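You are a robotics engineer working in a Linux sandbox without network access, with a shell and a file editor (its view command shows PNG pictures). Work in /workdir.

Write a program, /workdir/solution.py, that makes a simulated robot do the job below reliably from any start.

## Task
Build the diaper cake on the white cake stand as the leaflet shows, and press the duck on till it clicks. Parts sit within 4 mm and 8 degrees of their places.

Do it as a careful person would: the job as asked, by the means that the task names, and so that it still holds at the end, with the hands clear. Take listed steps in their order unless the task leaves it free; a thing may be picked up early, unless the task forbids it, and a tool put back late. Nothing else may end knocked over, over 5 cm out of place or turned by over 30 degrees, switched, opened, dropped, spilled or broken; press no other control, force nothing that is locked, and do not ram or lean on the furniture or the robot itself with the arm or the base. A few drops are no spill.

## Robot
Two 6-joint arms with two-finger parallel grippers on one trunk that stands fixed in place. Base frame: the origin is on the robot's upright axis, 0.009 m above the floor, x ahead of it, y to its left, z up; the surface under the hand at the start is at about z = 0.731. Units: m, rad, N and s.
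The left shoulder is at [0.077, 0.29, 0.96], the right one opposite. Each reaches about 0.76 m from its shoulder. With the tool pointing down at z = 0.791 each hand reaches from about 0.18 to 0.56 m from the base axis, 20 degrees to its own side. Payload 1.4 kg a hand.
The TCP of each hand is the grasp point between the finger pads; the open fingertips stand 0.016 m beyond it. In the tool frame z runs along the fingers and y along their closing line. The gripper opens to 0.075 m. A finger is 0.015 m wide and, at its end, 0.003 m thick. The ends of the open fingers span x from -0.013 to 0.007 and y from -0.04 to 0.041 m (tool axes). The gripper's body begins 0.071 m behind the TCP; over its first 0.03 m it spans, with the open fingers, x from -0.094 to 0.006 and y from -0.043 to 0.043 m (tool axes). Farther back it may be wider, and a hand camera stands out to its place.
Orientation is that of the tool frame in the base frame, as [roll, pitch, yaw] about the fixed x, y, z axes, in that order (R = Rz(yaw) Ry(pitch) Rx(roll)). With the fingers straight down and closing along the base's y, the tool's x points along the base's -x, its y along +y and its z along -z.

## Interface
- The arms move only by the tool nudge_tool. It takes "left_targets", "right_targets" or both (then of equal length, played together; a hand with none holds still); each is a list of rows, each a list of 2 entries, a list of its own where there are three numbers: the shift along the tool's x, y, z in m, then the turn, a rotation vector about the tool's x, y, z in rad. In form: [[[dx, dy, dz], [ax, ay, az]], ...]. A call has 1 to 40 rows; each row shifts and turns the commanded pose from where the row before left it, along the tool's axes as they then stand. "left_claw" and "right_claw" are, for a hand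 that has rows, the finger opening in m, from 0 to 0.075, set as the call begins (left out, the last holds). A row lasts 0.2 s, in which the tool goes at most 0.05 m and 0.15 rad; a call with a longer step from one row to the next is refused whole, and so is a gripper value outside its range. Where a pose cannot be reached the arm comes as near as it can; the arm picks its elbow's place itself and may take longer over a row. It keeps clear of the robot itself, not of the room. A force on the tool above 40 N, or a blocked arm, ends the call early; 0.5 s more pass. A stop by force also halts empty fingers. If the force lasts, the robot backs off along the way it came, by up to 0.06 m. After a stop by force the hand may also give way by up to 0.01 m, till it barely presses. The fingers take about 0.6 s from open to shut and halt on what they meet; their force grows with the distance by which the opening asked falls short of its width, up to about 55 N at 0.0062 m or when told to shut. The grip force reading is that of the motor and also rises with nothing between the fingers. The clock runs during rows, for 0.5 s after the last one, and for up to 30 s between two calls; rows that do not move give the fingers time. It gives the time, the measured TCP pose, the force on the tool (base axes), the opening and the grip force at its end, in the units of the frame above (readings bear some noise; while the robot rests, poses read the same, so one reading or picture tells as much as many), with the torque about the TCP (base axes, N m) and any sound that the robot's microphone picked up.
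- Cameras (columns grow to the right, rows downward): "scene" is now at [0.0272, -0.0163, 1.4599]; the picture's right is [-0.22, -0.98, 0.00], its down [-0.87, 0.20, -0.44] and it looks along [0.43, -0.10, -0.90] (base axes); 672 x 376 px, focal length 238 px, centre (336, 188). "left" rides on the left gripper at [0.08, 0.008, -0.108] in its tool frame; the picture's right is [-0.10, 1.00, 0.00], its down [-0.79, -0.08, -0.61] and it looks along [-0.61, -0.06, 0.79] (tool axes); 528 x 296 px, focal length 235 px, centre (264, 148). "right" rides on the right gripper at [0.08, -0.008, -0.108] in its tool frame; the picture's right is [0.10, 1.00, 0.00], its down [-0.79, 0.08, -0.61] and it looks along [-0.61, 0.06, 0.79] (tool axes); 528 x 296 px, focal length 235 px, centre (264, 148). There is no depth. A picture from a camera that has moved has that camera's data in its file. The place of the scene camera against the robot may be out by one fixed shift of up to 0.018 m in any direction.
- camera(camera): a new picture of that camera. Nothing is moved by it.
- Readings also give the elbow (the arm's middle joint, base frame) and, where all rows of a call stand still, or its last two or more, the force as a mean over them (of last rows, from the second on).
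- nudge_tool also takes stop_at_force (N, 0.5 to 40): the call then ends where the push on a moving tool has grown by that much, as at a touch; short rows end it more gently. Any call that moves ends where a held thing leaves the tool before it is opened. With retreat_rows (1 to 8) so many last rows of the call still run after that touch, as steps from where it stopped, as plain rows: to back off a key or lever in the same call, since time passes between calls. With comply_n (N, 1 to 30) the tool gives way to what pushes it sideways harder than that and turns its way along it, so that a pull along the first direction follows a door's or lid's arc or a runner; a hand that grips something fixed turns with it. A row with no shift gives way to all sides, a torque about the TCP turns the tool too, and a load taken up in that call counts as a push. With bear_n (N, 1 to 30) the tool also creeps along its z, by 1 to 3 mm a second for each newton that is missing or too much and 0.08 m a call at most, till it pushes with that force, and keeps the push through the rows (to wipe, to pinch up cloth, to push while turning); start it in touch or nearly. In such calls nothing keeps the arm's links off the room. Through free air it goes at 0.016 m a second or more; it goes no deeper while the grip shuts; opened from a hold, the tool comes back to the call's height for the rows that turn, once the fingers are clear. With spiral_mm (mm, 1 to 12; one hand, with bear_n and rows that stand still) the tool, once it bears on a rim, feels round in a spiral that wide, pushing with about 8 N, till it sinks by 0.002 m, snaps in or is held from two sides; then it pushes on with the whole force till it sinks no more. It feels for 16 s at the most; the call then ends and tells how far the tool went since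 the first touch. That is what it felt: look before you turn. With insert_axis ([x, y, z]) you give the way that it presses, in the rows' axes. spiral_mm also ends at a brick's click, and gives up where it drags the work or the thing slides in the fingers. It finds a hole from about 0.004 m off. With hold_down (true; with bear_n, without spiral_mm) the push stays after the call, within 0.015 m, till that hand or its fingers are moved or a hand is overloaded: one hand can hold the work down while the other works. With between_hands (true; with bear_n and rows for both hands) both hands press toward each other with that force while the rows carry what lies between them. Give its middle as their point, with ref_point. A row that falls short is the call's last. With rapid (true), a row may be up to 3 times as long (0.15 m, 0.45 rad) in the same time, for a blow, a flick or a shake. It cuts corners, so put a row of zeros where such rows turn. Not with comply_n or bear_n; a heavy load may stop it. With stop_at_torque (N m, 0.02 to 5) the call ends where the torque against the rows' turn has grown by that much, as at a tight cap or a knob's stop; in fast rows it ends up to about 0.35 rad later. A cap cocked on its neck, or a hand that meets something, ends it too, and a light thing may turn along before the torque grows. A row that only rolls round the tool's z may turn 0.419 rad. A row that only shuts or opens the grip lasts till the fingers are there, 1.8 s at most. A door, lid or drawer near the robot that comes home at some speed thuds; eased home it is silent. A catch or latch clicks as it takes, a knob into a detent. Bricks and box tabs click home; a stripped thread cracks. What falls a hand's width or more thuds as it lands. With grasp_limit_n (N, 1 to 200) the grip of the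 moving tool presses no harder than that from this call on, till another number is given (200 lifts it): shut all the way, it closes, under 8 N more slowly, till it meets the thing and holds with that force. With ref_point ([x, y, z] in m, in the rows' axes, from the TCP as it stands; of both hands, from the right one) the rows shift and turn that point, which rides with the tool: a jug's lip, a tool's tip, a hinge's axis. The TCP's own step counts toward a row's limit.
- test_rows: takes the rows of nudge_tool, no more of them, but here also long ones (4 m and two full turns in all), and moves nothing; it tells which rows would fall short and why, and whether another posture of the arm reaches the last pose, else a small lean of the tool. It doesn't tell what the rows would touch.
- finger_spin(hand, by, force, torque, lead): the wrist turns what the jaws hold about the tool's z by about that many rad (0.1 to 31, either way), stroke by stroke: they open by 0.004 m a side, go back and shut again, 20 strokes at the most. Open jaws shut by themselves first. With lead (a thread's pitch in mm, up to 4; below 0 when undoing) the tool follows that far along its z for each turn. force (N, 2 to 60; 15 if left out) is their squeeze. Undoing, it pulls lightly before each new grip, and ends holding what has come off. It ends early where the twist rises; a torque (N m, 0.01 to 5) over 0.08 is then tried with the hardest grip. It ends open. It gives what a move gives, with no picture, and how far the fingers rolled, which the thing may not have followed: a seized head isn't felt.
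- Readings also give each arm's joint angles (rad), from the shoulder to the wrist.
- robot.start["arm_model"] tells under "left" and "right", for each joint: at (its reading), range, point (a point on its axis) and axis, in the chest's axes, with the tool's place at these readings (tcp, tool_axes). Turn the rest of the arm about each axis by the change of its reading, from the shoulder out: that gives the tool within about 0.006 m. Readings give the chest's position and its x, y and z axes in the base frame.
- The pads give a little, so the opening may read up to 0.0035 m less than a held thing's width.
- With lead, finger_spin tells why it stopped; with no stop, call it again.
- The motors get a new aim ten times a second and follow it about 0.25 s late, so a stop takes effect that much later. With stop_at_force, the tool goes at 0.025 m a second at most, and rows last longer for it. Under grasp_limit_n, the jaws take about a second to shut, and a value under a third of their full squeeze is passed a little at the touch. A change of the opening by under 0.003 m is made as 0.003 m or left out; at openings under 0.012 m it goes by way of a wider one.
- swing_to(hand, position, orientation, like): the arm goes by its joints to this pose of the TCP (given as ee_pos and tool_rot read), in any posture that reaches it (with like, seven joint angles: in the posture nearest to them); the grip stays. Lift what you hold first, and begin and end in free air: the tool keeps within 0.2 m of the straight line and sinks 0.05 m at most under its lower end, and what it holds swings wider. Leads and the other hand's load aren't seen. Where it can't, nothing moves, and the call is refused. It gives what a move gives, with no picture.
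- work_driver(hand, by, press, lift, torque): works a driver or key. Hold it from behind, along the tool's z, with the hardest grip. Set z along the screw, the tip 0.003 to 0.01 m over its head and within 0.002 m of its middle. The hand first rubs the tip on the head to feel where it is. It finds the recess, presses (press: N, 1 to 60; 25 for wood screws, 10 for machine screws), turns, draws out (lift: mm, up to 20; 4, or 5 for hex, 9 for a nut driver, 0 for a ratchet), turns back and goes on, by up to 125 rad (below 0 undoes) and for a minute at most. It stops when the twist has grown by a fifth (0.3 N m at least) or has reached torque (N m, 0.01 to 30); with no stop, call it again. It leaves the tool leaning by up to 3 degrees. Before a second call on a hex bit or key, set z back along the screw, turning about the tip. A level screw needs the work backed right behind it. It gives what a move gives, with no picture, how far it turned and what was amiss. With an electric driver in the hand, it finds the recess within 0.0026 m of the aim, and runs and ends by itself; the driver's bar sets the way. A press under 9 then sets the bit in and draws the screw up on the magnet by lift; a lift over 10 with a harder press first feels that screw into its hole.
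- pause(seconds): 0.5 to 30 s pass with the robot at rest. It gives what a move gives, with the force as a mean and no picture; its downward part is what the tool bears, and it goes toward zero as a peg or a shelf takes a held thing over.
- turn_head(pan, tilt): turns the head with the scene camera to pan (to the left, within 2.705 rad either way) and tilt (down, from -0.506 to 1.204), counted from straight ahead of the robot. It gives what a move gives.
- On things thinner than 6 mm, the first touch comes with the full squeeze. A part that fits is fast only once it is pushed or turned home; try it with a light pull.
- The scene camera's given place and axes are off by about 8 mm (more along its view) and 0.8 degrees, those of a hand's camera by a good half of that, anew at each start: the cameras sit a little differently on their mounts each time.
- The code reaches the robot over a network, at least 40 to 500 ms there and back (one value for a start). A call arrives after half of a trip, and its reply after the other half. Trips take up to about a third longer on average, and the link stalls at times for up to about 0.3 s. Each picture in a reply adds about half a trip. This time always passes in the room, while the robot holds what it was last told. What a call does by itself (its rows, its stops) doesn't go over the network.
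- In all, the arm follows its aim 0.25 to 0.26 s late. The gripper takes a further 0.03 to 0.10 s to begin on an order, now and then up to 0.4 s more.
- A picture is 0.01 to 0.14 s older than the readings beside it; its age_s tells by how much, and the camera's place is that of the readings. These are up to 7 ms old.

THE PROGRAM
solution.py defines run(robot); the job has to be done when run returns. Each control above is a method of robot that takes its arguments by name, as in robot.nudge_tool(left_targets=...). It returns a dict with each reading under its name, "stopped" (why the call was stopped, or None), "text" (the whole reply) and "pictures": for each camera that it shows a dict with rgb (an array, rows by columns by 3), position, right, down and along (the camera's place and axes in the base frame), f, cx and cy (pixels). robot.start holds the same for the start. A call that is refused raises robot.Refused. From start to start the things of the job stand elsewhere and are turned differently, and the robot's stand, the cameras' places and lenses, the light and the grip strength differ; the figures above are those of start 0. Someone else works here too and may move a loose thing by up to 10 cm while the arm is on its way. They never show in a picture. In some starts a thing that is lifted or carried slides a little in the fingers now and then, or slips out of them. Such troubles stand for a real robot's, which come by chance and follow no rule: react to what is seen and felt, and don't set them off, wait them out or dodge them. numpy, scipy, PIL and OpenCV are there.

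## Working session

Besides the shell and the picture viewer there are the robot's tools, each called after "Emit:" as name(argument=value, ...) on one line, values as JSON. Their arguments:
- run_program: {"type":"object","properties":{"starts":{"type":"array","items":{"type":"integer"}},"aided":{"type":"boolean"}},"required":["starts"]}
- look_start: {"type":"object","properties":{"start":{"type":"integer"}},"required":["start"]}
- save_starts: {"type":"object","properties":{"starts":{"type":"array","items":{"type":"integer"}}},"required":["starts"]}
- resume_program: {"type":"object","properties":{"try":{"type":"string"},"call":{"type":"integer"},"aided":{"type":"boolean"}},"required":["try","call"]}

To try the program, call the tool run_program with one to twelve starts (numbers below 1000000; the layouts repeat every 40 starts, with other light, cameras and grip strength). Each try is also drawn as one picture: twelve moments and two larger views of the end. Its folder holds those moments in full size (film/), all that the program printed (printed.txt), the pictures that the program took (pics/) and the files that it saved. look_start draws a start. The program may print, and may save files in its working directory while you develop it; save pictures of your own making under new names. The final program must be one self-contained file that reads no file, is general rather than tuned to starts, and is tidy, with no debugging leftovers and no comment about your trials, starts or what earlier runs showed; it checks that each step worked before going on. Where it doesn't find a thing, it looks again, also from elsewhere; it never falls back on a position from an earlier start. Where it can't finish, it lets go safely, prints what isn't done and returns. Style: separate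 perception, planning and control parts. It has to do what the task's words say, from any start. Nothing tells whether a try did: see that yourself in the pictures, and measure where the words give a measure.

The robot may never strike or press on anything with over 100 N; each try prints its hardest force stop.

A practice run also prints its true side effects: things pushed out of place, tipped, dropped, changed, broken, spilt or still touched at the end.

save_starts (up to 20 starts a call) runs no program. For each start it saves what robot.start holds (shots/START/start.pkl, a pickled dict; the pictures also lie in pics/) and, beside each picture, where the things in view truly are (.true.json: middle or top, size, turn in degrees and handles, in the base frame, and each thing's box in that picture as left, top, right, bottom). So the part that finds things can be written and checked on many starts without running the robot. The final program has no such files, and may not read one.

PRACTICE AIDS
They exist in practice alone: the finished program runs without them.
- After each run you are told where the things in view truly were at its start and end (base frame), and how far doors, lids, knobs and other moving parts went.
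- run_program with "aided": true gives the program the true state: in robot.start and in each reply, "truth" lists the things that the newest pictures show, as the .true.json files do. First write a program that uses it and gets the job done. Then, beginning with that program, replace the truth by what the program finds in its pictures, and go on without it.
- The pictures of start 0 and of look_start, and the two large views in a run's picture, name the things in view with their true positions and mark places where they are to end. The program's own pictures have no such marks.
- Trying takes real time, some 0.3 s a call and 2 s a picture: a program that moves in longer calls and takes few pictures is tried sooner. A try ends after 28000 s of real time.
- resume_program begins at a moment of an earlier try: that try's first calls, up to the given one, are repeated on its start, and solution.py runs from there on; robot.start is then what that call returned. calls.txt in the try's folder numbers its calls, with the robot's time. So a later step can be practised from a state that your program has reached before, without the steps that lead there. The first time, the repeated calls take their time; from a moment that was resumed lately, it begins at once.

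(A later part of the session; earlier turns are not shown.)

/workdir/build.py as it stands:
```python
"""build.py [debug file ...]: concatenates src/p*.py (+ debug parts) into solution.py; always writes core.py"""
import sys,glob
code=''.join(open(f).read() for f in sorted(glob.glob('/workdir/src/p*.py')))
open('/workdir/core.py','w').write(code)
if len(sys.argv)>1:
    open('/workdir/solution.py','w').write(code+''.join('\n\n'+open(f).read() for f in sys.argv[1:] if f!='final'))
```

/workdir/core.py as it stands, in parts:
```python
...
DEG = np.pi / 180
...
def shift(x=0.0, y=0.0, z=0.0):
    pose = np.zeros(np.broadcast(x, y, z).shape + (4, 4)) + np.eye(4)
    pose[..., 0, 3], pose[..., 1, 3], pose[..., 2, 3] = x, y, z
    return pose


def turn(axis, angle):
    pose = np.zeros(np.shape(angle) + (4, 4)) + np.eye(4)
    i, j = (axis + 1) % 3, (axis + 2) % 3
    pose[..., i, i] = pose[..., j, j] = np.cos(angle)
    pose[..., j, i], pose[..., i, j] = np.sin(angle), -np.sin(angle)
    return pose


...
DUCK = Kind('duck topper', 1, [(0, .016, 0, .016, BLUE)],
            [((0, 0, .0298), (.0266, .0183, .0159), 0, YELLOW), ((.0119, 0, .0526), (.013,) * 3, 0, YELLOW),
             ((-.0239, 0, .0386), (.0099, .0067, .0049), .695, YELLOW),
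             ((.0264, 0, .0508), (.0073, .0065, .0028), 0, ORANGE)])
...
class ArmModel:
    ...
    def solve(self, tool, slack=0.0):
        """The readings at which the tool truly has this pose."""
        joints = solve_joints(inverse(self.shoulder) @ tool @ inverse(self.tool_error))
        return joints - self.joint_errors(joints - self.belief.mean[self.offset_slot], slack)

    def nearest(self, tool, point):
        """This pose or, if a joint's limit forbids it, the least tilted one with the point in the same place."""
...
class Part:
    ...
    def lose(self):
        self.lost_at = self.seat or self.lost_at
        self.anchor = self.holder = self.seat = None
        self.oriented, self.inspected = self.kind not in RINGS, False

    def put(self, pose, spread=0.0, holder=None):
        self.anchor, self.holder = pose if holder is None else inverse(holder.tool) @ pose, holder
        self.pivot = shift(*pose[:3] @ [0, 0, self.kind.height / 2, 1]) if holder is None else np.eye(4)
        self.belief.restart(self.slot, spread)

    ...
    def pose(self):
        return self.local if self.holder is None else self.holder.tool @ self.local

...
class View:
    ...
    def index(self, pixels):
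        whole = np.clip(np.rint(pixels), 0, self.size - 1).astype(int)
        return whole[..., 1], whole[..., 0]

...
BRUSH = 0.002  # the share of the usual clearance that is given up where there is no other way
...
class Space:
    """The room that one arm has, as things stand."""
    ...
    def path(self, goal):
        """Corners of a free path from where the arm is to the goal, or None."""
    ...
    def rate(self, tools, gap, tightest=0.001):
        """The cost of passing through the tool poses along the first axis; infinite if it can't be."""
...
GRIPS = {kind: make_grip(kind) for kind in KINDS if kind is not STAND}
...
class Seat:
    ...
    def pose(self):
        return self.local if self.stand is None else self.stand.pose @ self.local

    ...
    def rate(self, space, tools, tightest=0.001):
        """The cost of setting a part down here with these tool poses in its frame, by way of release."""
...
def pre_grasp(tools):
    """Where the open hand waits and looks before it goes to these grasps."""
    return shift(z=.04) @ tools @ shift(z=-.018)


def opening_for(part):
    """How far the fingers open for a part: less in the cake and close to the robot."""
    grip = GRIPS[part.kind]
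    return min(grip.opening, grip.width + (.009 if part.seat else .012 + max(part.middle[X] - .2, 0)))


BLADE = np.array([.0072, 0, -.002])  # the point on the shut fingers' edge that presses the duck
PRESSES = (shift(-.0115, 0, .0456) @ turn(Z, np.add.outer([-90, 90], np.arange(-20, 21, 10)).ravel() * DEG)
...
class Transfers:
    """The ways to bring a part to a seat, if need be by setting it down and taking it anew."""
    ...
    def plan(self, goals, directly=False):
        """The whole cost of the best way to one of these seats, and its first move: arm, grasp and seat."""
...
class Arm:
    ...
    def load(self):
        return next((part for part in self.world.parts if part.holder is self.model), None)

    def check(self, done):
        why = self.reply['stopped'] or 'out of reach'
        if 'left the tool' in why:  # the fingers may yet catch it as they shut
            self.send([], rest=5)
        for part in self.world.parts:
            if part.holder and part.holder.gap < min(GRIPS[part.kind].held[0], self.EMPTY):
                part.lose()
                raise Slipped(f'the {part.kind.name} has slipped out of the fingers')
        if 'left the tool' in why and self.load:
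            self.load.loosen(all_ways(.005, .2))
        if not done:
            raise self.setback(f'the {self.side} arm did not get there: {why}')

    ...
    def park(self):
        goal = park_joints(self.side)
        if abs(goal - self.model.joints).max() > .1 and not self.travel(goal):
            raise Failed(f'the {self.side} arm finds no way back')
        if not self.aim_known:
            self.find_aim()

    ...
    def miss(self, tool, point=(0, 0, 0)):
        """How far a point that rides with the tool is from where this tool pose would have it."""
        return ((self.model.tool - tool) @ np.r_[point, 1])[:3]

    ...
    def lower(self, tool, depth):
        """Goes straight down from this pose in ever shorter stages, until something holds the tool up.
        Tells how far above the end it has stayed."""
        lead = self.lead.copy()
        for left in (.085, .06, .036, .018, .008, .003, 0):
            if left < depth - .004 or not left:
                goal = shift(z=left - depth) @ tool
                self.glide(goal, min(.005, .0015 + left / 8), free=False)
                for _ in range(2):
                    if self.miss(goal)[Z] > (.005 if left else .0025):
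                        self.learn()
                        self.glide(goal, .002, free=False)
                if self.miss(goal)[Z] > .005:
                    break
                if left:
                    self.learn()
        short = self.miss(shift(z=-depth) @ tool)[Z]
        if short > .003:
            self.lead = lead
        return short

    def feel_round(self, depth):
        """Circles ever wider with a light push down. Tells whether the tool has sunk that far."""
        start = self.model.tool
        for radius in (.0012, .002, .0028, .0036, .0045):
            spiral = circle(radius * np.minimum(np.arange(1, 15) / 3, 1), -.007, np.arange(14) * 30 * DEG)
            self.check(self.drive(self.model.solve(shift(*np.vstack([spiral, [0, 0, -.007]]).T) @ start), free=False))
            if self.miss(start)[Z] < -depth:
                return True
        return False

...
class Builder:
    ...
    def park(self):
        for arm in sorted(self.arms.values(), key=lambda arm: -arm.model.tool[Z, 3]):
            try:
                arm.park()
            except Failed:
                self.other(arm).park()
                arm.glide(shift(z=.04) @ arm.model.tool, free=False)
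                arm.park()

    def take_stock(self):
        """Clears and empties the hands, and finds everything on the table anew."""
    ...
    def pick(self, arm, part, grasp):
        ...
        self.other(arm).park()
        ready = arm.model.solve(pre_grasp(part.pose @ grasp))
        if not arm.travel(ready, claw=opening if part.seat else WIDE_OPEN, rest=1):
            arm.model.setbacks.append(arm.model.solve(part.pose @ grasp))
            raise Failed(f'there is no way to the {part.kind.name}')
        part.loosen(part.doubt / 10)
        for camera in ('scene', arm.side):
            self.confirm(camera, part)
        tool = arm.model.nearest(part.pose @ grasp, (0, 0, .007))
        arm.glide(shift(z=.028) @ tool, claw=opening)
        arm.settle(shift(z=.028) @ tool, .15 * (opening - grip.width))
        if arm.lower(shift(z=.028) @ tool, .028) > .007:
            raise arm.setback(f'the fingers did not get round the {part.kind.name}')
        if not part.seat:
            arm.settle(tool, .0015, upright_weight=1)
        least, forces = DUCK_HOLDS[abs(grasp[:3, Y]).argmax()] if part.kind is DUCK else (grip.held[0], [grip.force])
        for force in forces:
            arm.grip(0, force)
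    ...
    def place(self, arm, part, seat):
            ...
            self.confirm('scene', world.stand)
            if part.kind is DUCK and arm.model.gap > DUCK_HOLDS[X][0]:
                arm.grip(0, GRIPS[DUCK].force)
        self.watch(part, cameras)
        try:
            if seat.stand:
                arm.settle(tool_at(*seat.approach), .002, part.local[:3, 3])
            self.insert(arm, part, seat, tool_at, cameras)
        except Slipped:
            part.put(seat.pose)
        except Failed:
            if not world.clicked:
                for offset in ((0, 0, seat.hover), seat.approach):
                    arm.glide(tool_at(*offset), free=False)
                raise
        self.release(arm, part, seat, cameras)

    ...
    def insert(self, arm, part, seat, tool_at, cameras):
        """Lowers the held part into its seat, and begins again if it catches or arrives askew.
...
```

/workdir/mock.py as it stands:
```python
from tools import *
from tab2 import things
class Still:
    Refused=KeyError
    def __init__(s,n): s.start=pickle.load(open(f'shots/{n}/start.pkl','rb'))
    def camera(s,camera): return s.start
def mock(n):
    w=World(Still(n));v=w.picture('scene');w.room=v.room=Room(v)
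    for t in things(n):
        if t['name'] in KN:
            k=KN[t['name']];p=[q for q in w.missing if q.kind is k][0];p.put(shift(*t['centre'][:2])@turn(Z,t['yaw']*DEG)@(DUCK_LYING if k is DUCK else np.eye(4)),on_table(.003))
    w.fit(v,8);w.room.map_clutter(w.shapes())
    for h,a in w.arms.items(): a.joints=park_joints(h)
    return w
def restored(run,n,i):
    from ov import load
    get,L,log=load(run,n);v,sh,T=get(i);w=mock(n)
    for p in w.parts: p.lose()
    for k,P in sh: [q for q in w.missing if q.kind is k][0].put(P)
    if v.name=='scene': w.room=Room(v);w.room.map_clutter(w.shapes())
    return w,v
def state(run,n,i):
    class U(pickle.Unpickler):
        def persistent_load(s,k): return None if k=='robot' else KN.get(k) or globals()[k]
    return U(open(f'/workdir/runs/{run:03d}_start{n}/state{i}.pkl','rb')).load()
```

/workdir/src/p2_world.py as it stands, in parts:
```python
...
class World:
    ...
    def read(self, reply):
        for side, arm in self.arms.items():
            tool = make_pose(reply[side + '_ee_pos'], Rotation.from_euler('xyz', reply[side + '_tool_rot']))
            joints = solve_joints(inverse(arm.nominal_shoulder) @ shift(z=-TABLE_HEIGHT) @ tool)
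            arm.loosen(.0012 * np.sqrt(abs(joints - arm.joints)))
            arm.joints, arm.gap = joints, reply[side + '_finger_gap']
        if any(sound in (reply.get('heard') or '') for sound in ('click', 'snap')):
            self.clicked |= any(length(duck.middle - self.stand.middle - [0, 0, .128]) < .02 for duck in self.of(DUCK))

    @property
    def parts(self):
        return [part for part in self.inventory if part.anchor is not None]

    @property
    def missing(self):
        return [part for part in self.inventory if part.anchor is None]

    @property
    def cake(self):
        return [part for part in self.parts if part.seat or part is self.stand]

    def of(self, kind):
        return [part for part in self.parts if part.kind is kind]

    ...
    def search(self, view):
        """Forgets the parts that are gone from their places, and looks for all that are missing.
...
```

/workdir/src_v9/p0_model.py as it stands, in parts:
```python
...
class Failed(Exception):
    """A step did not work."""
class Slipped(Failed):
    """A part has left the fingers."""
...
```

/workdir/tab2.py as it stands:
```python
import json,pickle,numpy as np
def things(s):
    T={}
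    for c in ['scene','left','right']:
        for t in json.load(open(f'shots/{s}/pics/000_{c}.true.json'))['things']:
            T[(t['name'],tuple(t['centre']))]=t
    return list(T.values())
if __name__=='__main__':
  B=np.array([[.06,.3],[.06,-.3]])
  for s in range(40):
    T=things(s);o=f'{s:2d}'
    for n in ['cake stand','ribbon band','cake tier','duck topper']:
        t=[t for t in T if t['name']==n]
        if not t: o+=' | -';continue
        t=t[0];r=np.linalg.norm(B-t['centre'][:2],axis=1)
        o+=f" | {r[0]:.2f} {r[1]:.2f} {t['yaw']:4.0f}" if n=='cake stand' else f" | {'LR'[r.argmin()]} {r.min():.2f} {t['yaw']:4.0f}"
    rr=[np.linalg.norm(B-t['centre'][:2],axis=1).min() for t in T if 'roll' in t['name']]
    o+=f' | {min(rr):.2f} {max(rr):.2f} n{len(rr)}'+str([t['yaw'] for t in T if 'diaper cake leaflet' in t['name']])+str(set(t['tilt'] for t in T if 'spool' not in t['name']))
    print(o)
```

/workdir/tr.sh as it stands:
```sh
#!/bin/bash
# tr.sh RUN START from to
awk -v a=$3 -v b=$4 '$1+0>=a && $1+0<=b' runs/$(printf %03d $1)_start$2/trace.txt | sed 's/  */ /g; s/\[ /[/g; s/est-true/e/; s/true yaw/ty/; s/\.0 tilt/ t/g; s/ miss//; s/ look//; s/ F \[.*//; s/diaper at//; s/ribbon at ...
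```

```bash
cd /workdir && cat > t_df2.py <<'E'
import pickle,glob,re,numpy as np,os
rows=[];n_all=0
for d in sorted(glob.glob('runs/05*_start*')+glob.glob('runs/049*_start*')):
    if not os.path.exists(d+'/trace.txt') or not os.path.exists(d+'/log.pkl'): continue
    L=open(d+'/trace.txt').read().split('\n')
    log=pickle.load(open(d+'/log.pkl','rb'))[0]
    f0=None;what=''
    for l in L:
        w=l.split()
        if len(w)<2 or not w[0].isdigit(): continue
        if w[1] in('PICK','PLACE'): what=(what[:28] if w[1]=='PLACE' else '')+' '.join(w[1:5])
        if w[1] not in('glide','settle'): f0=None; continue
        n,kw,o=log[int(w[0])-1]
        if n!='nudge_tool': continue
        side='left' if 'left_targets' in kw else 'right'
        f=o[side+'_contact_force'][2]
        if w[1]=='settle': f0=f
        elif f0 is not None:
            n_all+=1
            if f>7 or f-f0>7: rows.append((d[5:],w[0],what[:60],f0,f,l[l.index('['):l.index(']')+1]))
print(n_all,len(rows))
for r in rows[:50]: print(*r)
E
python t_df2.py
```

```text
5524 1
058_start3056 85 PICK right duck topperPLACE cake [ 0. 3.0 15.5 [ 0.8 -1.   4.9]
```

```bash
cd /workdir && python - <<'E'
import sys; sys.path.insert(0,'/workdir'); from ed import *
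sub('p4','''    def check(self, done):
''','''    @property
    def strained(self):
        """Whether something pushes the tool up harder than the joints' friction accounts for."""
        return self.reply[self.side + '_contact_force'][Z] > 9

    def check(self, done):
''')
sub('p4','''                    if self.miss(goal)[Z] > (.005 if left else .0025):
''','''                    if self.miss(goal)[Z] > (.005 if left else .0025) and not self.strained:
''')
sub('p4','''                if self.miss(goal)[Z] > .005:
                    break
''','''                if self.miss(goal)[Z] > .005 or self.strained:
                    break
''')
sub('p4','''        for radius in (.0012, .002, .0028, .0036, .0045):
''','''        for radius in (.0012, .002, .0028, .0036, .0045):
            if self.strained:
                break
''')
sub('p4',"raise Slipped(f'the","raise Failed(f'the")
sub('p5','''        except Slipped:
            part.put(seat.pose)
        except Failed:
            if not world.clicked:
''','''        except Failed:
            if arm.model.gap < GRIPS[part.kind].held[0]:  # it has slipped, and the fingers may have shut on the dowel
                part.lose()
                part.put(seat.pose)
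            elif not world.clicked:
''')
E
sed -n 1,40p src/p0_model.py
```

```text
"""Builds the diaper cake: band, seven diaper rolls, tier, four terry rolls, duck.

The file has five parts: models, perception, planning, control and the job itself.
Poses are 4 x 4 matrices in a world frame: the base frame, moved up so that the table top is z = 0.
"""
import copy
import functools
import itertools
from typing import Callable, NamedTuple

import cv2
import numpy as np
from scipy import ndimage
from scipy.optimize import least_squares
from scipy.sparse import csgraph
from scipy.spatial.transform import Rotation

# ======================================================================================
# Models: geometry, the arms and the parts
# ======================================================================================

X, Y, Z = range(3)
DEG = np.pi / 180
SIDES = {'left': 1, 'right': -1}


class Failed(Exception):
    """A step did not work."""


class Slipped(Failed):
    """A part has left the fingers."""


def shift(x=0.0, y=0.0, z=0.0):
    pose = np.zeros(np.broadcast(x, y, z).shape + (4, 4)) + np.eye(4)
    pose[..., 0, 3], pose[..., 1, 3], pose[..., 2, 3] = x, y, z
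    return pose
```

```bash
cd /workdir && python - <<'E'
import sys; sys.path.insert(0,'/workdir'); from ed import *
sub('p0','''class Slipped(Failed):
    """A part has left the fingers."""


''','')
E
./tr.sh 58 3052 0 400 | grep -v "scene all\|left all [0-9]* [0-9.]* $\|right all [0-9]* [0-9.]* $" | grep -v " glide" | cut -c1-150 | head -120
```

```text
23 BOW True  [-30.8 -392.8 17. ] yaw 16 tilt 105.9 e [-0.8 -1.8 -0. ] ty 16 t 107
23 PICK right duck topper [415. -507. 17.] pitch 17 q [-0.7 1.1 1.2 1.1 -0.2 0.6] t=355 cpu=65
26 right all 250 0.98 part 156 0.99  [-31.6 -392.8 17. ] yaw 16 tilt 105.9 e [-1.6 -1.8 -0. ] ty 16 t 107
27 settle [-0.9 -0.9 -0.2]
31 settle [0.4 0. -0.7]
32 grip (0, 20) 0.0502 16.7
33 grip (0, 6) 0.0502 5.9
34 grip (0.075,) 0.0751 0.1
34 FAILED the duck topper is not squarely between the fingers
36 PICK right duck topper [413. -509. 17.] pitch 0 q [-0.4 0.9 1.5 0.8 0. -0.9] t=384 cpu=68
39 right all 377 0.96 part 170 0.98  [-32.4 -394.6 17. ] yaw 32 tilt 105.9 e [-1.4 -2.6 -0. ] ty 32 t 107
40 settle [-0.6 0.4 -0.8]
44 settle [-0.3 1. -0.8]
45 grip (0, 6) 0.0664 7.0
46 grip (0, 6) 0.0664 7.3
48 right all 299 0.98 part 158 0.98  [-33.5 -394.5 41.5] yaw 33 tilt 108.4 e [-1.5 -3.5 -0.5] ty 33 t 107
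48 PLACE table [375. -381.4 26. ] yaw 10
49 !! {'stopped': 'stopped in row 7 (right hand): the held thing left the tool; the commanded pose is now the measured one', 'stopped in row 7 (right 
50 FAILED the duck topper has slipped out of the fingers
56 BOW True  [-21.9 -245. 17. ] yaw -54 tilt 105.9 e [-0.9 0. -0. ] ty -54 t 107
56 PICK right terry roll [363. -300. 42.] pitch 0 q [0. 0.5 2. 0.8 0. 0. ] t=411 cpu=72
59 right all 559 0.98 part 84 0.95  [-81.8 -185.6 42.2] yaw -42 tilt 0.0 e [-0.8 -0.6 -0.8] ty -153 t 0
60 settle [-0.7 1.1 1. ]
64 settle [-0. 0.9 0.3]
65 grip (0, 15) 0.0412 12.3
67 right all 504 0.99 part 122 0.98  [-81.3 -184.5 72.1] yaw -41 tilt 0.5 e [-0.3 -1.5 -0.9] ty -153 t 1
67 PLACE table [280. -130. 0.] yaw 0
69 right all 299 1.00 part 122 0.99  [-165.7 -17.7 80.9] yaw -0 tilt 0.5 e [-0.7 -0.7 -1.1] ty -112 t 0
70 settle [-0.6 -1.1 0.1]
73 grip (np.float64(0.066),) 0.0661 0.1
76 right all 324 0.98 part 93 0.97  [-164.7 -16.7 42.2] yaw -0 tilt 0.0 e [-0.7 -0.7 -0.8] ty -112 t 0
76 RELEASED misfit 0.26  [-164.7 -16.7 42.2] yaw -0 tilt 0.0 e [-0.7 -0.7 -0.8] ty -112 t 0
76 PICK right duck topper [423. -359. 17.] pitch 6 q [-0.1 0.7 1.9 0.5 0.1 -0.7] t=438 cpu=75
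79 right all 485 0.98 part 149 1.00  [-21.6 -245.6 17. ] yaw -54 tilt 105.9 e [-0.6 -0.6 -0. ] ty -54 t 107
80 settle [-0.4 -1.2 0.5]
84 settle [0.7 -1.3 -0. ]
85 grip (0, 20) 0.0525 16.2
86 grip (0, 6) 0.0525 7.0
88 right all 388 0.97 part 117 0.98  [-22.5 -245.7 45.4] yaw -56 tilt 105.6 e [0.5 -0.7 -0.6] ty -56 t 107
88 PLACE table [380. -371. 26.] yaw 180
91 right all 441 0.96 part 115 1.00  [-64.3 -289.2 55.9] yaw -180 tilt 106.4 e [1.7 -1.2 -1.1] ty -180 t 107
92 settle [-0.8 -0.3 0.5]
95 grip (np.float64(0.08600000000000001),) 0.0745 0.1
98 right all 437 0.95 part 149 0.99  [-66.9 -289.6 17. ] yaw 180 tilt 105.9 e [2.1 -0.6 -0. ] ty 180 t 107
98 RELEASED misfit 0.52  [-66.9 -289.6 17. ] yaw 180 tilt 105.9 e [2.1 -0.6 -0. ] ty 180 t 107
98 BOW True  [-66.9 -289.6 17. ] yaw 180 tilt 105.9 e [2.1 -0.6 -0. ] ty 180 t 107
98 PICK right duck topper [378. -404. 17.] pitch 26 q [-0.6 0.9 1.7 0.9 -0.3 1. ] t=468 cpu=78
101 right all 445 0.98 part 156 0.99  [-67.6 -289.9 17. ] yaw 180 tilt 105.9 e [1.4 -0.9 -0. ] ty 180 t 107
102 settle [-0.3 0.6 -0.8]
109 settle [-0.3 0.4 -0.3]
110 grip (0, 20) 0.0522 17.0
111 grip (0, 6) 0.0525 6.7
113 right all 454 0.99 part 131 1.00  [-68.3 -289.4 45.9] yaw 179 tilt 108.5 e [1.7 -1.4 -0.1] ty 179 t 108
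113 PLACE cake [0. 0. 200.2] yaw -6
118 grip (0, 20) 0.0522 16.4
119 right all 171 0.78 part 131 0.73  [1.8 -0.3 263.3] yaw -7 tilt 0.8 e [-1.2 -1.3 -1.7] ty -8 t 0
120 left all 420 0.96 part 63 0.84  [1.8 -0.1 263.3] yaw -7 tilt 1.0 e [-1.2 -1.1 -1.7] ty -8 t 0
121 settle [1.6 0.8 0. ]
123 right all 181 0.74 part 127 0.65  [-1.7 0.9 246.4] yaw -6 tilt 0.5 e [-1.7 -1.1 -1.6] ty -7 t 1
124 left all 417 0.97 part 63 0.95  [-1.7 1.4 246.6] yaw -6 tilt 0.6 e [-1.7 -0.6 -1.4] ty -7 t 1
131 settle [-0.3 -0.4 -0.4]
136 right all 170 0.71 part 121 0.63  [0.2 -0.3 232.7] yaw -6 tilt 0.4 e [-1.8 -1.3 -2.3] ty -6 t 2
137 left all 404 0.97 part 64 0.92  [0.3 0.2 233. ] yaw -6 tilt 0.5 e [-1.7 -0.8 -2. ] ty -6 t 2
138 grip (np.float64(0.09),) 0.0751 0.0
141 right all 191 0.93 part 184 0.95  [0.2 -0.4 233. ] yaw -7 tilt 0.0 e [-0.8 0.6 -1. ] ty -8 t 0
142 left all 458 0.97 part 120 0.94  [0.3 -0.1 233. ] yaw -7 tilt 0.0 e [-0.7 0.9 -1. ] ty -8 t 0
142 RELEASED misfit 0.12  [0.3 -0.1 233. ] yaw -7 tilt 0.0 e [-0.7 0.9 -1. ] ty -8 t 0
145 right all 686 0.98 part 69 1.00  [0.2 -0.2 233. ] yaw -7 tilt 0.0 e [-0.8 0.8 -1. ] ty -8 t 0
147 right all 592 0.98 part 95 0.99  [0.2 -0.4 233. ] yaw -7 tilt 0.0 e [-0.8 0.6 -1. ] ty -8 t 0
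147 BOW True  [0.2 -0.4 233. ] yaw -7 tilt 0.0 e [-0.8 0.6 -1. ] ty -8 t 0
147 PICK left duck topper [445. -115. 233.] pitch 90 q [-0.5 0.7 1.7 -0.9 1.2 -0. ] t=530 cpu=80
151 left all 192 0.80 part 181 0.80  [0.2 -0.5 233. ] yaw -7 tilt 0.0 e [-0.8 0.5 -1. ] ty -8 t 0
155 settle [-0.6 -0.2 -1.9]
160 grip (0, 20) 0.0478 16.7
161 grip (0, 6) 0.0481 8.1
162 grip (0.075,) 0.0751 0.1
162 FAILED the duck topper is not squarely between the fingers
164 PICK left duck topper [445. -115. 233.] pitch 80 q [-0.5 0.7 1.4 -0. 1.3 0.5] t=549 cpu=81
167 left all 203 0.91 part 184 0.93  [-0.7 -0.7 233. ] yaw -33 tilt 0.0 e [-1.7 0.3 -1. ] ty -37 t 0
176 settle [-21.6 13.3 -64.2]
181 grip (0, 20) 0.0368 15.6
182 grip (0, 6) 0.0365 6.2
183 grip (0.075,) 0.0745 0.1
183 FAILED the duck topper is not squarely between the fingers
185 PICK right duck topper [444. -116. 233.] pitch 48 q [0.7 0.4 1.5 1. 0.8 1.2] t=585 cpu=84
188 right all 167 0.99 part 145 0.99  [-5.4 2.3 232.3] yaw -92 tilt 0.2 e [-5.4 3.3 -1.7] ty -91 t 0
197 settle [17.4 12.8 0.3]
204 grip (0, 20) 0.0374 17.5
205 grip (0, 6) 0.0374 7.4
207 right all 307 0.84 part 118 0.92  [15.6 19.2 262.2] yaw -90 tilt 3.5 e [-6.4 4.2 -0.8] ty -92 t 3
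207 PLACE cake [0. 0. 200.2] yaw 74
207 FAILED the duck topper cannot be set down as it is held
209 PLACE table [490. 40. 0.] yaw 20
212 right all 483 0.90 part 100 0.95  [47.8 154.8 74.6] yaw 16 tilt 2.0 e [-7.2 1.8 -1.4] ty 17 t 1
213 settle [0.8 -2.2 0.3]
216 grip (np.float64(0.09),) 0.0751 0.1
219 right all 555 0.95 part 137 0.99  [47.5 156. 32.8] yaw 20 tilt 0.0 e [-6.5 3. -0.2] ty 21 t 0
219 RELEASED misfit 0.18  [47.5 156. 32.8] yaw 20 tilt 0.0 e [-6.5 3. -0.2] ty 21 t 0
220 BOW True  [47.5 156. 32.8] yaw 20 tilt 0.0 e [-6.5 3. -0.2] ty 21 t 0
220 PICK right duck topper [491. 40. 33.] pitch 35 q [0.7 0.9 1.4 0.3 0.2 0.3] t=634 cpu=86
223 right all 631 0.97 part 131 1.00  [48.2 156.2 32.8] yaw 21 tilt 0.0 e [-5.8 3.2 -0.2] ty 21 t 0
225 settle [0.6 1. -0.5]
232 settle [0.5 0.1 -0.7]
233 grip (0, 20) 0.0365 17.1
234 grip (0, 6) 0.0368 7.4
236 right all 469 0.94 part 125 0.89  [50.2 154. 55.6] yaw 23 tilt 4.3 e [-1.8 4. -3.4] ty 21 t 1
236 PLACE cake [0. 0. 200.2] yaw 74
240 right all 464 0.91 part 134 0.76  [1.3 -0.8 266.1] yaw 74 tilt 0.3 e [0.3 2.2 -2.9] ty 72 t 3
241 left all 169 0.89 part 78 0.86  [1.4 -1. 266.4] yaw 73 tilt 0.4 e [0.4 2. -2.6] ty 72 t 3
241 settle [1.1 -1. 0.6]
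243 right all 454 0.90 part 131 0.73  [-1. -0.1 249.2] yaw 74 tilt 0.2 e [-0. 2.9 -2.8] ty 73 t 3
244 left all 173 0.92 part 80 0.93  [-1. -0.5 249.6] yaw 73 tilt 0.3 e [-0. 2.5 -2.4] ty 73 t 3
247 settle [0.3 0.1 -0.1]
251 right all 450 0.91 part 130 0.73  [0.1 1.1 234.9] yaw 74 tilt 0.4 e [1.1 3.1 -3.1] ty 74 t 5
252 left all 157 0.89 part 82 0.83  [0.1 1.1 235. ] yaw 74 tilt 0.7 e [1.1 3.1 -3. ] ty 74 t 5
253 grip (np.float64(0.09),) 0.0748 0.0
256 right all 414 1.00 part 123 1.00  [0.2 -0. 233. ] yaw 74 tilt 0.0 e [-0.8 -1. -1. ] ty 72 t 0
257 left all 212 0.78 part 135 0.71  [0.2 0.2 233. ] yaw 73 tilt 0.0 e [-0.8 -0.8 -1. ] ty 72 t 0
257 RELEASED misfit 0.09  [0.2 0.2 233. ] yaw 73 tilt 0.0 e [-0.8 -0.8 -1. ] ty 72 t 0
260 left all 365 0.97 part 116 0.95  [0.4 0.6 233. ] yaw 73 tilt 0.0 e [-0.6 -0.4 -1. ] ty 72 t 0
```

```bash
cd /workdir && ./tr.sh 58 3052 150 207 | cut -c1-150; cat > t_52.py <<'E'
import pickle,sys,numpy as np
log=pickle.load(open(f'runs/{int(sys.argv[1]):03d}_start{sys.argv[2]}/log.pkl','rb'))[0]
for i in range(int(sys.argv[3])-1,int(sys.argv[4])):
    n,kw,o=log[i]
    if n!='nudge_tool': continue
    s='left' if 'left_targets' in kw else 'right'
    print(i+1,s[0],len(kw[s+'_targets']),np.round(o[s+'_ee_pos'],3).tolist(),o.get(s+'_joint angles'),o[s+'_contact_force'],o[s+'_finger_gap'],[k[:50] for k in o if 'reach' in k or 'short' in k])
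E
python t_52.py 58 3052 165 207
```

```text
150 scene all 644 0.95 part 27 1.00  [0.2 -0.5 233. ] yaw -8 tilt 0.0 e [-0.8 0.5 -1. ] ty -8 t 0
151 left all 192 0.80 part 181 0.80  [0.2 -0.5 233. ] yaw -7 tilt 0.0 e [-0.8 0.5 -1. ] ty -8 t 0
152 glide [-4. 0.5 -1.1] z 250
155 settle [-0.6 -0.2 -1.9]
156 glide [-0.7 -0.5 -2.9] z 240
157 glide [-0.1 -1.6 0.2] z 230
158 glide [-0.9 -0.2 -0.6] z 225
159 glide [-0.1 -0.4 -0.5] z 222
160 grip (0, 20) 0.0478 16.7
161 grip (0, 6) 0.0481 8.1
162 grip (0.075,) 0.0751 0.1
162 FAILED the duck topper is not squarely between the fingers
164 scene all 970 0.96 part 45 0.62  [0.1 -0.5 233. ] yaw -13 tilt 0.0 e [-0.9 0.5 -1. ] ty -37 t 0
164 scene all 0 0.00 
164 PICK left duck topper [445. -115. 233.] pitch 80 q [-0.5 0.7 1.4 -0. 1.3 0.5] t=549 cpu=81
166 scene all 736 0.98 part 33 0.82  [-0.1 -0.7 233. ] yaw -21 tilt 0.0 e [-1.1 0.3 -1. ] ty -37 t 0
167 left all 203 0.91 part 184 0.93  [-0.7 -0.7 233. ] yaw -33 tilt 0.0 e [-1.7 0.3 -1. ] ty -37 t 0
168 glide [-11.2 7.6 -33.7] z 250
176 settle [-21.6 13.3 -64.2]
177 glide [-19.5 11.9 -62.6] z 240
178 glide [-18.3 9.7 -48.5] z 230
179 glide [-11.2 5.1 -35.6] z 225
180 glide [-3.7 1.2 -12.7] z 222
181 grip (0, 20) 0.0368 15.6
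182 grip (0, 6) 0.0365 6.2
183 grip (0.075,) 0.0745 0.1
183 FAILED the duck topper is not squarely between the fingers
185 scene all 941 0.94 part 43 0.35  [-0.7 -0.8 233. ] yaw -35 tilt 0.0 e [-0.7 0.2 -1. ] ty -91 t 0
185 scene all 0 0.00 
185 PICK right duck topper [444. -116. 233.] pitch 48 q [0.7 0.4 1.5 1. 0.8 1.2] t=585 cpu=84
187 scene all 743 0.97 part 24 1.00  [-4.6 2.1 232.2] yaw -88 tilt 1.6 e [-4.6 3.1 -1.8] ty -91 t 0
188 right all 167 0.99 part 145 0.99  [-5.4 2.3 232.3] yaw -92 tilt 0.2 e [-5.4 3.3 -1.7] ty -91 t 0
189 glide [16.2 10.7 0.2] z 261
197 settle [17.4 12.8 0.3]
198 glide [12. 9. 1.] z 251
199 glide [3.3 2.1 0.8] z 241
200 glide [0.9 0.3 1.6] z 236
201 glide [3. 1.7 4.1] z 233
202 glide [0.6 0.2 3.5] z 233
203 glide [1. 0.2 3.4] z 233
204 grip (0, 20) 0.0374 17.5
205 grip (0, 6) 0.0374 7.4
206 glide [21.2 16.5 -1. ] z 264
207 right all 307 0.84 part 118 0.92  [15.6 19.2 262.2] yaw -90 tilt 3.5 e [-6.4 4.2 -0.8] ty -92 t 3
207 PLACE cake [0. 0. 200.2] yaw 74
207 FAILED the duck topper cannot be set down as it is held
165 l 30 [0.442, -0.092, 1.005] [0.511, 0.682, 0.0, 1.325, 0.192, 0.253, -0.574] [4.6, -1.7, 0.3] 0.0751 []
168 l 4 [0.426, -0.107, 0.963] [0.543, 1.145, 0.0, 0.534, 1.297, 0.14, -1.33] [-6.2, 1.2, -1.1] 0.0751 []
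169 l 5 [0.421, -0.104, 0.965] [0.545, 1.168, 0.0, 0.476, 1.382, 0.14, -1.351] [-5.3, 1.7, -1.1] 0.0751 []
170 l 5 [0.422, -0.106, 0.962] [0.545, 1.14, 0.0, 0.553, 1.307, 0.131, -1.344] [9.6, -3.1, -0.1] 0.0751 []
171 l 5 [0.419, -0.104, 0.966] [0.545, 1.168, 0.0, 0.483, 1.396, 0.129, -1.375] [-6.5, 1.6, 0.9] 0.0751 []
172 l 5 [0.417, -0.102, 0.945] [0.545, 1.166, 0.0, 0.569, 1.333, 0.129, -1.333] [5.8, -1.6, -1.0] 0.0751 []
173 l 5 [0.418, -0.103, 0.948] [0.545, 1.192, 0.0, 0.501, 1.388, 0.133, -1.361] [5.8, -1.5, -1.0] 0.0751 []
174 l 5 [0.416, -0.102, 0.93] [0.545, 1.201, 0.0, 0.555, 1.356, 0.133, -1.342] [6.1, -1.3, -1.1] 0.0751 []
175 l 5 [0.416, -0.102, 0.94] [0.545, 1.204, 0.0, 0.506, 1.396, 0.14, -1.351] [3.5, -0.6, -0.6] 0.0751 []
176 l 5 [0.416, -0.102, 0.933] [0.545, 1.19, 0.0, 0.562, 1.342, 0.14, -1.321] [4.1, -0.8, -1.4] 0.0751 []
177 l 17 [0.418, -0.103, 0.925] [0.545, 1.213, 0.0, 0.55, 1.332, 0.141, -1.332] [8.1, -2.3, -1.2] 0.0751 []
178 l 25 [0.42, -0.105, 0.929] [0.548, 1.215, 0.0, 0.529, 1.342, 0.14, -1.365] [-8.1, 2.3, 0.5] 0.0751 []
179 l 27 [0.426, -0.11, 0.936] [0.548, 1.178, 0.0, 0.572, 1.241, 0.143, -1.323] [5.6, -2.1, -0.1] 0.0751 []
180 l 26 [0.435, -0.112, 0.956] [0.543, 1.19, 0.0, 0.475, 1.274, 0.141, -1.354] [-4.9, 1.0, -0.3] 0.0751 []
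181 l 1 [0.432, -0.111, 0.948] [0.545, 1.19, 0.0, 0.503, 1.267, 0.14, -1.34] [-9.7, 3.8, -1.6] 0.0368 []
182 l 1 [0.433, -0.11, 0.952] [0.543, 1.194, 0.0, 0.483, 1.283, 0.141, -1.347] [-2.6, 0.8, 0.1] 0.0365 []
183 l 1 [0.434, -0.11, 0.953] [0.543, 1.197, 0.0, 0.469, 1.285, 0.141, -1.347] [-4.5, 0.7, -0.1] 0.0745 []
184 l 30 [0.175, 0.507, 1.042] [-1.051, -0.346, 0.0, 1.876, 1.166, 1.578, -0.042] [1.9, 1.3, 3.3] 0.0745 []
186 r 18 [0.428, -0.11, 1.025] [0.71, 0.387, 0.0, 1.286, 1.248, 2.407, 1.25] [-2.5, -3.1, -1.6] 0.0751 []
189 r 13 [0.452, -0.102, 1.0] [0.634, 0.602, 0.0, 1.004, 1.548, 2.243, 2.033] [-0.8, 1.2, 1.1] 0.0751 []
190 r 5 [0.452, -0.102, 0.998] [0.635, 0.606, 0.0, 1.009, 1.548, 2.244, 2.04] [0.6, 1.7, 0.5] 0.0751 []
191 r 5 [0.453, -0.101, 0.999] [0.637, 0.607, 0.0, 1.002, 1.548, 2.248, 2.035] [2.0, 4.5, 0.0] 0.0751 []
192 r 5 [0.453, -0.101, 1.0] [0.637, 0.609, 0.0, 0.997, 1.55, 2.248, 2.046] [-1.4, 0.7, -1.5] 0.0751 []
193 r 5 [0.454, -0.1, 1.001] [0.637, 0.602, 0.0, 1.002, 1.543, 2.25, 2.04] [3.4, 4.1, 1.5] 0.0751 []
194 r 5 [0.454, -0.101, 1.002] [0.637, 0.604, 0.0, 0.997, 1.546, 2.25, 2.035] [1.4, 3.1, 0.4] 0.0751 []
195 r 5 [0.455, -0.1, 1.003] [0.637, 0.609, 0.0, 0.983, 1.552, 2.25, 2.039] [4.8, 5.2, 3.5] 0.0751 []
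196 r 5 [0.454, -0.1, 1.002] [0.637, 0.609, 0.0, 0.991, 1.55, 2.251, 2.037] [5.8, 6.0, 2.4] 0.0751 []
197 r 5 [0.454, -0.1, 1.001] [0.637, 0.604, 0.0, 1.0, 1.543, 2.25, 2.04] [4.7, 3.4, 1.1] 0.0751 []
198 r 7 [0.448, -0.104, 0.992] [0.639, 0.597, 0.0, 1.049, 1.534, 2.25, 2.051] [1.5, 0.9, 0.4] 0.0751 []
199 r 8 [0.44, -0.111, 0.982] [0.637, 0.583, 0.0, 1.107, 1.527, 2.25, 2.025] [5.8, 6.1, 2.3] 0.0751 []
200 r 4 [0.437, -0.112, 0.977] [0.637, 0.583, 0.0, 1.124, 1.529, 2.25, 2.042] [0.4, 1.8, 1.0] 0.0751 []
201 r 4 [0.439, -0.111, 0.977] [0.637, 0.585, 0.0, 1.126, 1.515, 2.25, 2.04] [2.7, 2.0, 1.0] 0.0751 []
202 r 3 [0.437, -0.113, 0.976] [0.639, 0.585, 0.0, 1.127, 1.525, 2.25, 2.04] [0.0, -0.1, 0.1] 0.0751 []
203 r 2 [0.437, -0.113, 0.976] [0.637, 0.585, 0.0, 1.127, 1.525, 2.25, 2.04] [-1.1, -1.6, 0.8] 0.0751 []
204 r 1 [0.435, -0.114, 0.972] [0.637, 0.585, 0.0, 1.141, 1.522, 2.25, 2.039] [-5.2, -3.9, 0.2] 0.0374 []
205 r 1 [0.436, -0.114, 0.973] [0.637, 0.585, 0.0, 1.141, 1.522, 2.25, 2.039] [-2.6, -2.5, -0.5] 0.0374 []
206 r 5 [0.457, -0.098, 1.002] [0.637, 0.611, 0.0, 0.983, 1.539, 2.248, 2.035] [-5.1, -4.2, -3.3] 0.0371 []
```

```bash
cd /workdir && grep -n "JOINT_LOW\b.*=\|JOINT_HIGH\b.*=" -A2 src/p0_model.py | head; grep -n "def joint_room" -A8 src/p0_model.py; grep -n "def nearest" -A22 src/p*.py | cut -d- -f3-; cat > t_stl.py <<'E'
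import glob,re,numpy as np,os
n=0
for d in sorted(glob.glob('runs/05*_start*')+glob.glob('runs/04[2-9]*_start*')):
    if not os.path.exists(d+'/trace.txt'): continue
    what=''
    for l in open(d+'/trace.txt'):
        w=l.split()
        if len(w)<2 or not w[0].isdigit(): continue
        if w[1] in('PICK','PLACE'): what=(what[:22] if w[1]=='PLACE' else '')+' '.join(w[1:5])
        if w[1]=='RELEASED': what='after'
        if w[1]=='settle':
            m=np.array(re.search(r'\[([^\]]*)\]',l).group(1).split(),float);n+=1
            if np.linalg.norm(m*[1,1,.7])>6: print(d[5:],w[0],what,m)
print(n)
E
python t_stl.py
```

```text
116:JOINT_LOW = np.array([-2.0, -1.5, 0.34, -1.53, -1.5, -2.05])
117:JOINT_HIGH = np.array([2.0, 2.05, 3.0, 1.53, 1.5, 2.05])
118-WIDE_OPEN = 0.075
119-
147:def joint_room(joints):
148-    """How far the nearest joint is from its limit; negative beyond it. A nearly straight elbow
149-    counts by the little reach that it has left."""
150-    room = np.minimum(joints - JOINT_LOW, JOINT_HIGH - joints).min(-1)
151-    bend = joints[..., 2] - JOINT_LOW[2]
152-    return np.minimum(room, .45 * bend * (abs(bend) + .25))
153-
154-
155-def ball_row(start, end, radius, count):
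src/p1_see.py:112:    def nearest(self, tool, point):
        """This pose or, if a joint's limit forbids it, the least tilted one with the point in the same place."""
        joints, low, high = self.solve(tool), JOINT_LOW + .012, JOINT_HIGH - .012
        if (joints >= low).all() and (joints <= high).all():
            return tool

        def misfit(angles):
            pose = self.frames(angles)[6]
            return np.r_[1000 * (pose - tool)[:3] @ np.r_[point, 1], 10 * rotation_vector(inverse(tool) @ pose)]

        return self.frames(least_squares(misfit, joints.clip(low + .001, high - .001), bounds=(low, high)).x)[6]

    def effect(self):
        frames = self.frames(self.joints, self.slack)
        motion = (self.belief.effect(self.shoulder_slot, frames[0, :3, 3])
                  + self.belief.effect(self.tool_slot, frames[6, :3, 3], frames[6, :3, :3]))
        axes = frames[range(6), :3, JOINT_AXES]
        per_joint = np.c_[np.cross(frames[:6, :3, 3], axes), axes].T
        motion[:, self.offset_slot] = per_joint
        motion[:, self.slack_slot] = per_joint * self.slack
        motion[:, self.sag_slot] = per_joint * self.levers(self.joints)
        return motion

042_start261 30  [-3.8  0.7 -8.8]
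044_start233 77 PICK right duck topperPLACE cake [ 0. [-0.6 -0.2 -9.1]
049_start1021 49 PICK right ribbon band [-13.4  -4.5 -29.1]
049_start1101 482 PICK right cake tierPLACE cake [ 0. [ -7.1  -5.  -13.3]
049_start1101 493 PICK right cake tierPLACE cake [ 0. [-5.3 -2.3 -7.3]
049_start1101 524 PICK right terry roll [ 9.6 -1.4 10.9]
049_start1101 541 PICK right terry roll [10.5  2.7 16.8]
049_start1101 558 PICK right terry roll [ 8.4 -4.7  1.2]
049_start1101 570 PICK right terry roll [ 7.5 -3.6 -1.7]
049_start1101 596 PICK right terry rollPLACE cake [ -1.1 [-1.3 -0.5 -9.7]
049_start1101 614 PICK right terry rollPLACE cake [ -1.1 [ -1.9   0.3 -12.4]
049_start1101 632 PICK right terry rollPLACE cake [ -1.1 [  0.8  -1.6 -11.4]
049_start1101 650 PICK right terry rollPLACE cake [ -1.1 [ -0.7   0.  -13.6]
049_start1101 707 PICK right terry roll [ 7.2 -2.8  8.8]
054_start2025 38 PICK left ribbon band [-27.3   3.3 -37.1]
054_start2025 51 PICK left ribbon band [4.6 0.6 6.1]
058_start3052 176 PICK left duck topper [-21.6  13.3 -64.2]
058_start3052 197 PICK right duck topper [17.4 12.8  0.3]
058_start3101 131 PICK right duck topperPLACE cake [ 0. [ -2.   -1.4 -11.1]
2362
```

```bash
cd /workdir && ./tr.sh 54 2025 24 56 | cut -c1-150; python t_52.py 54 2025 27 42; ./tr.sh 49 1021 35 58 | cut -c1-150;  python t_52.py 49 1021 38 54
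```

```text
26 left all 445 0.99 
26 BOW True  [-53.6 225.5 22.8] yaw -80 tilt 0.0 e [-0.6 -0.1 -0.2] ty -79 t 0
26 PICK left ribbon band [528. 351. 23.] pitch 42 q [-0.1 1.1 1. 0.9 -0.7 -1.1] t=208 cpu=49
28 scene all 556 0.97 part 20 0.70  [7.2 213.3 22.8] yaw -80 tilt 0.0 e [-3.8 -2.2 -0.2] ty -79 t 0
29 left all 333 0.96 part 273 0.96  [10.1 215.1 22.8] yaw -80 tilt 0.0 e [-0.9 -0.4 -0.2] ty -79 t 0
30 glide [-21.4 1.8 -31. ] z 64
38 settle [-27.3 3.3 -37.1]
39 glide [-24.9 2.6 -29.9] z 54
40 glide [-17. 1.2 -24.6] z 44
41 glide [1.6 -0.9 11.9] z 39
42 glide [-8.8 1.7 -24.7] z 39
43 glide [0. 0.9 -1.7] z 36
51 settle [4.6 0.6 6.1]
52 grip (0, 25) 0.0036 23.4
53 glide [-22.1 4.4 -30.9] z 73
54 left all 141 0.93 part 141 0.93  [-8. 224.9 27.5] yaw -82 tilt 0.4 e [-2.9 0.4 3.5] ty -80 t 1
54 PLACE cake [0. 0. 16.] yaw 136
27 l 11 [0.585, 0.316, 0.838] [0.122, 1.035, 0.0, 0.902, 1.03, 2.297, 1.168] [-5.9, 2.2, 0.6] 0.075 []
30 l 11 [0.632, 0.321, 0.782] [0.103, 1.412, 0.0, 0.382, 1.103, 2.281, 1.066] [-5.5, -0.6, 1.9] 0.0301 []
31 l 5 [0.63, 0.323, 0.77] [0.103, 1.452, 0.0, 0.354, 1.103, 2.293, 1.068] [-1.0, -0.4, 3.7] 0.0301 []
32 l 5 [0.632, 0.321, 0.782] [0.103, 1.452, 0.0, 0.302, 1.15, 2.285, 1.066] [2.3, 0.3, -0.9] 0.0301 []
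33 l 5 [0.63, 0.321, 0.772] [0.103, 1.433, 0.0, 0.38, 1.098, 2.281, 1.066] [7.1, -0.9, -1.7] 0.0301 []
34 l 5 [0.631, 0.322, 0.782] [0.103, 1.419, 0.0, 0.37, 1.115, 2.286, 1.068] [-6.5, -0.1, 1.2] 0.0301 []
35 l 5 [0.629, 0.322, 0.784] [0.103, 1.41, 0.0, 0.38, 1.119, 2.286, 1.066] [-8.7, 0.4, 0.8] 0.0301 []
36 l 5 [0.627, 0.321, 0.779] [0.103, 1.454, 0.0, 0.305, 1.168, 2.285, 1.073] [-3.2, -0.2, 0.4] 0.0301 []
37 l 5 [0.628, 0.322, 0.778] [0.103, 1.442, 0.0, 0.339, 1.138, 2.285, 1.068] [-3.7, -0.1, 1.7] 0.0301 []
38 l 5 [0.626, 0.322, 0.777] [0.103, 1.421, 0.0, 0.386, 1.117, 2.285, 1.065] [-8.3, 1.5, 1.7] 0.0301 []
39 l 11 [0.628, 0.322, 0.774] [0.103, 1.449, 0.0, 0.339, 1.129, 2.285, 1.065] [-5.4, 0.3, 1.2] 0.0301 []
40 l 13 [0.636, 0.32, 0.769] [0.103, 1.442, 0.0, 0.379, 1.063, 2.283, 1.066] [5.0, -2.4, 2.2] 0.0301 []
41 l 14 [0.655, 0.318, 0.799] [0.103, 1.449, 0.0, 0.26, 1.084, 2.281, 1.066] [-1.1, -1.2, 1.2] 0.0301 []
42 l 7 [0.644, 0.321, 0.763] [0.101, 1.494, 0.0, 0.302, 1.056, 2.285, 1.061] [3.3, -0.7, -1.9] 0.0301 []
37 right all 415 0.99 
37 BOW True  [151.9 152.7 22.8] yaw -38 tilt 0.0 e [2.1 -2.7 -0.2] ty -36 t 0
37 PICK right ribbon band [657. 5. 23.] pitch 42 q [0.4 1.2 0.8 0.4 0.3 0.3] t=142 cpu=60
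39 scene all 454 0.98 part 34 0.99  [201.9 131.2 22.8] yaw -38 tilt 0.0 e [0.1 -2.2 -0.2] ty -35 t 0
40 right all 313 0.96 part 298 0.96  [202.6 129.9 22.8] yaw -38 tilt 0.0 e [0.9 -3.6 -0.2] ty -35 t 0
41 glide [-14.2 -6.7 -25.4] z 63
49 settle [-13.4 -4.5 -29.1]
50 glide [-13.4 -4.8 -18.6] z 53
51 glide [-0.9 -1. 0.8] z 43
52 glide [1.9 -0.3 8.4] z 38
53 glide [4.7 1.2 8.3] z 38
54 glide [-0.7 -2.4 3. ] z 38
55 glide [6.5 -0.1 12.8] z 35
56 glide [6. 1.5 11.9] z 35
57 glide [3.4 -1. 8.1] z 35
57 FAILED the fingers did not get round the ribbon band
38 r 12 [0.641, -0.058, 0.827] [0.445, 1.121, 0.0, 0.845, 0.473, 1.827, 0.271] [5.0, 2.9, 0.1] 0.0751 []
41 r 10 [0.692, -0.087, 0.788] [0.363, 1.435, 0.0, 0.394, 0.557, 1.78, 0.206] [-9.2, -1.5, 2.1] 0.0296 []
42 r 5 [0.692, -0.087, 0.785] [0.365, 1.485, 0.0, 0.298, 0.607, 1.784, 0.209] [-1.9, 0.2, 1.7] 0.0296 []
43 r 5 [0.694, -0.085, 0.788] [0.365, 1.473, 0.0, 0.321, 0.583, 1.773, 0.206] [-1.0, -0.8, 1.1] 0.0296 []
44 r 5 [0.693, -0.086, 0.788] [0.365, 1.482, 0.0, 0.298, 0.604, 1.778, 0.201] [-0.1, 0.0, 1.3] 0.0296 []
45 r 5 [0.695, -0.086, 0.788] [0.365, 1.496, 0.0, 0.274, 0.606, 1.78, 0.202] [-0.2, 0.3, 0.8] 0.0296 []
46 r 5 [0.696, -0.085, 0.786] [0.365, 1.44, 0.0, 0.401, 0.524, 1.778, 0.204] [4.9, 1.5, -1.0] 0.0296 []
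47 r 5 [0.695, -0.086, 0.786] [0.363, 1.45, 0.0, 0.377, 0.543, 1.778, 0.204] [4.0, 2.3, 0.1] 0.0296 []
48 r 5 [0.691, -0.086, 0.785] [0.365, 1.47, 0.0, 0.33, 0.595, 1.778, 0.202] [-2.7, -1.7, 0.8] 0.0296 []
49 r 5 [0.693, -0.085, 0.785] [0.367, 1.449, 0.0, 0.384, 0.546, 1.78, 0.204] [8.7, 2.8, -1.7] 0.0296 []
50 r 7 [0.693, -0.085, 0.785] [0.365, 1.482, 0.0, 0.312, 0.592, 1.773, 0.204] [-3.3, -0.2, 2.7] 0.0296 []
51 r 7 [0.705, -0.082, 0.795] [0.363, 1.492, 0.0, 0.288, 0.539, 1.778, 0.204] [0.0, -0.2, 3.5] 0.0296 []
52 r 4 [0.708, -0.081, 0.797] [0.363, 1.473, 0.0, 0.325, 0.506, 1.778, 0.201] [-0.9, -1.3, 1.4] 0.0296 []
53 r 5 [0.711, -0.08, 0.797] [0.363, 1.463, 0.0, 0.356, 0.468, 1.778, 0.201] [-5.8, -2.6, 3.9] 0.0296 []
54 r 5 [0.705, -0.083, 0.792] [0.363, 1.466, 0.0, 0.353, 0.501, 1.784, 0.204] [-5.9, -3.4, 3.5] 0.0296 []
```

```bash
cd /workdir && python - <<'E'
import sys; sys.path.insert(0,'/workdir'); from ed import *
sub('p5','''        tool = arm.model.nearest(part.pose @ grasp, (0, 0, .007))
''','''        if not still_serves(world, arm.model, part, grasp):
            raise Failed(f'the {part.kind.name} lies so that it needs another grasp')
        tool = arm.model.nearest(part.pose @ grasp, (0, 0, .007))
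''')
sub('p3','''BLADE = np.array(''','''def still_serves(world, model, part, grasp):
    """Whether the waiting hand can make this grasp, now that it sees how the part really lies."""
    tool = part.pose @ grasp
    if abs(model.solve(pre_grasp(tool)) - model.joints).max() < .15:
        return True
    way_down = shift(z=np.array([[.028], [0]])) @ tool
    return np.isfinite(Space(world, model, [part], brush=BRUSH / 2).rate(way_down, opening_for(part), 0)[0])


BLADE = np.array(''')
E
python build.py > /dev/null; cat > t_52b.py <<'E'
from mock import *
for st,side,yaw0,yaw1 in ((162,'left',-13,-33),(183,'right',-35,-92)):
    b=state(58,3052,st); w=b.world; d=w.of(DUCK)[0]; m=w.arms[side]
    P=shift(*d.pose[:3,3]); d.put(P@turn(Z,yaw0*DEG))
    c,s,g,t=Transfers(w,d).plan(b.seats[DUCK]); m=w.arms[s]; print(c,s,m.solve(d.pose@g).round(2))
    m.joints=m.solve(pre_grasp(d.pose@g))
    for y in np.linspace(yaw0,yaw1,6):
        d.put(P@turn(Z,y*DEG)); print(y, still_serves(w,m,d,g), m.solve(shift(z=.028)@d.pose@g).round(2))
E
python t_52b.py
```

```text
1.7442202881304125 left [-0.56  0.7   1.5  -0.17  1.22  0.43]
-13.0 True [-0.55  0.66  1.45 -0.07  1.22  0.43]
-17.0 True [-0.55  0.71  1.33  0.1   1.29  0.55]
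-21.0 True [-0.54  0.79  1.16  0.37  1.35  0.72]
-25.0 True [-0.54  0.93  0.86  0.79  1.39  0.99]
-29.0 False [-0.54  1.23  0.25  1.47  1.42  1.37]
-33.0 False [-0.54  1.26  0.25  1.87  1.42  1.8 ]
12.74553578451644 right [0.68 0.37 1.53 0.97 0.82 1.17]
-35.0 True [0.68 0.36 1.42 1.08 0.82 1.17]
-46.4 True [0.69 0.51 1.19 1.37 0.86 1.46]
-57.8 False [0.68 0.7  0.89 1.7  0.85 1.75]
-69.2 False [0.67 1.06 0.25 2.18 0.81 2.02]
-80.6 False [0.66 1.09 0.25 2.31 0.74 2.25]
-92.0 False [0.64 1.12 0.25 2.4  0.65 2.44]
```

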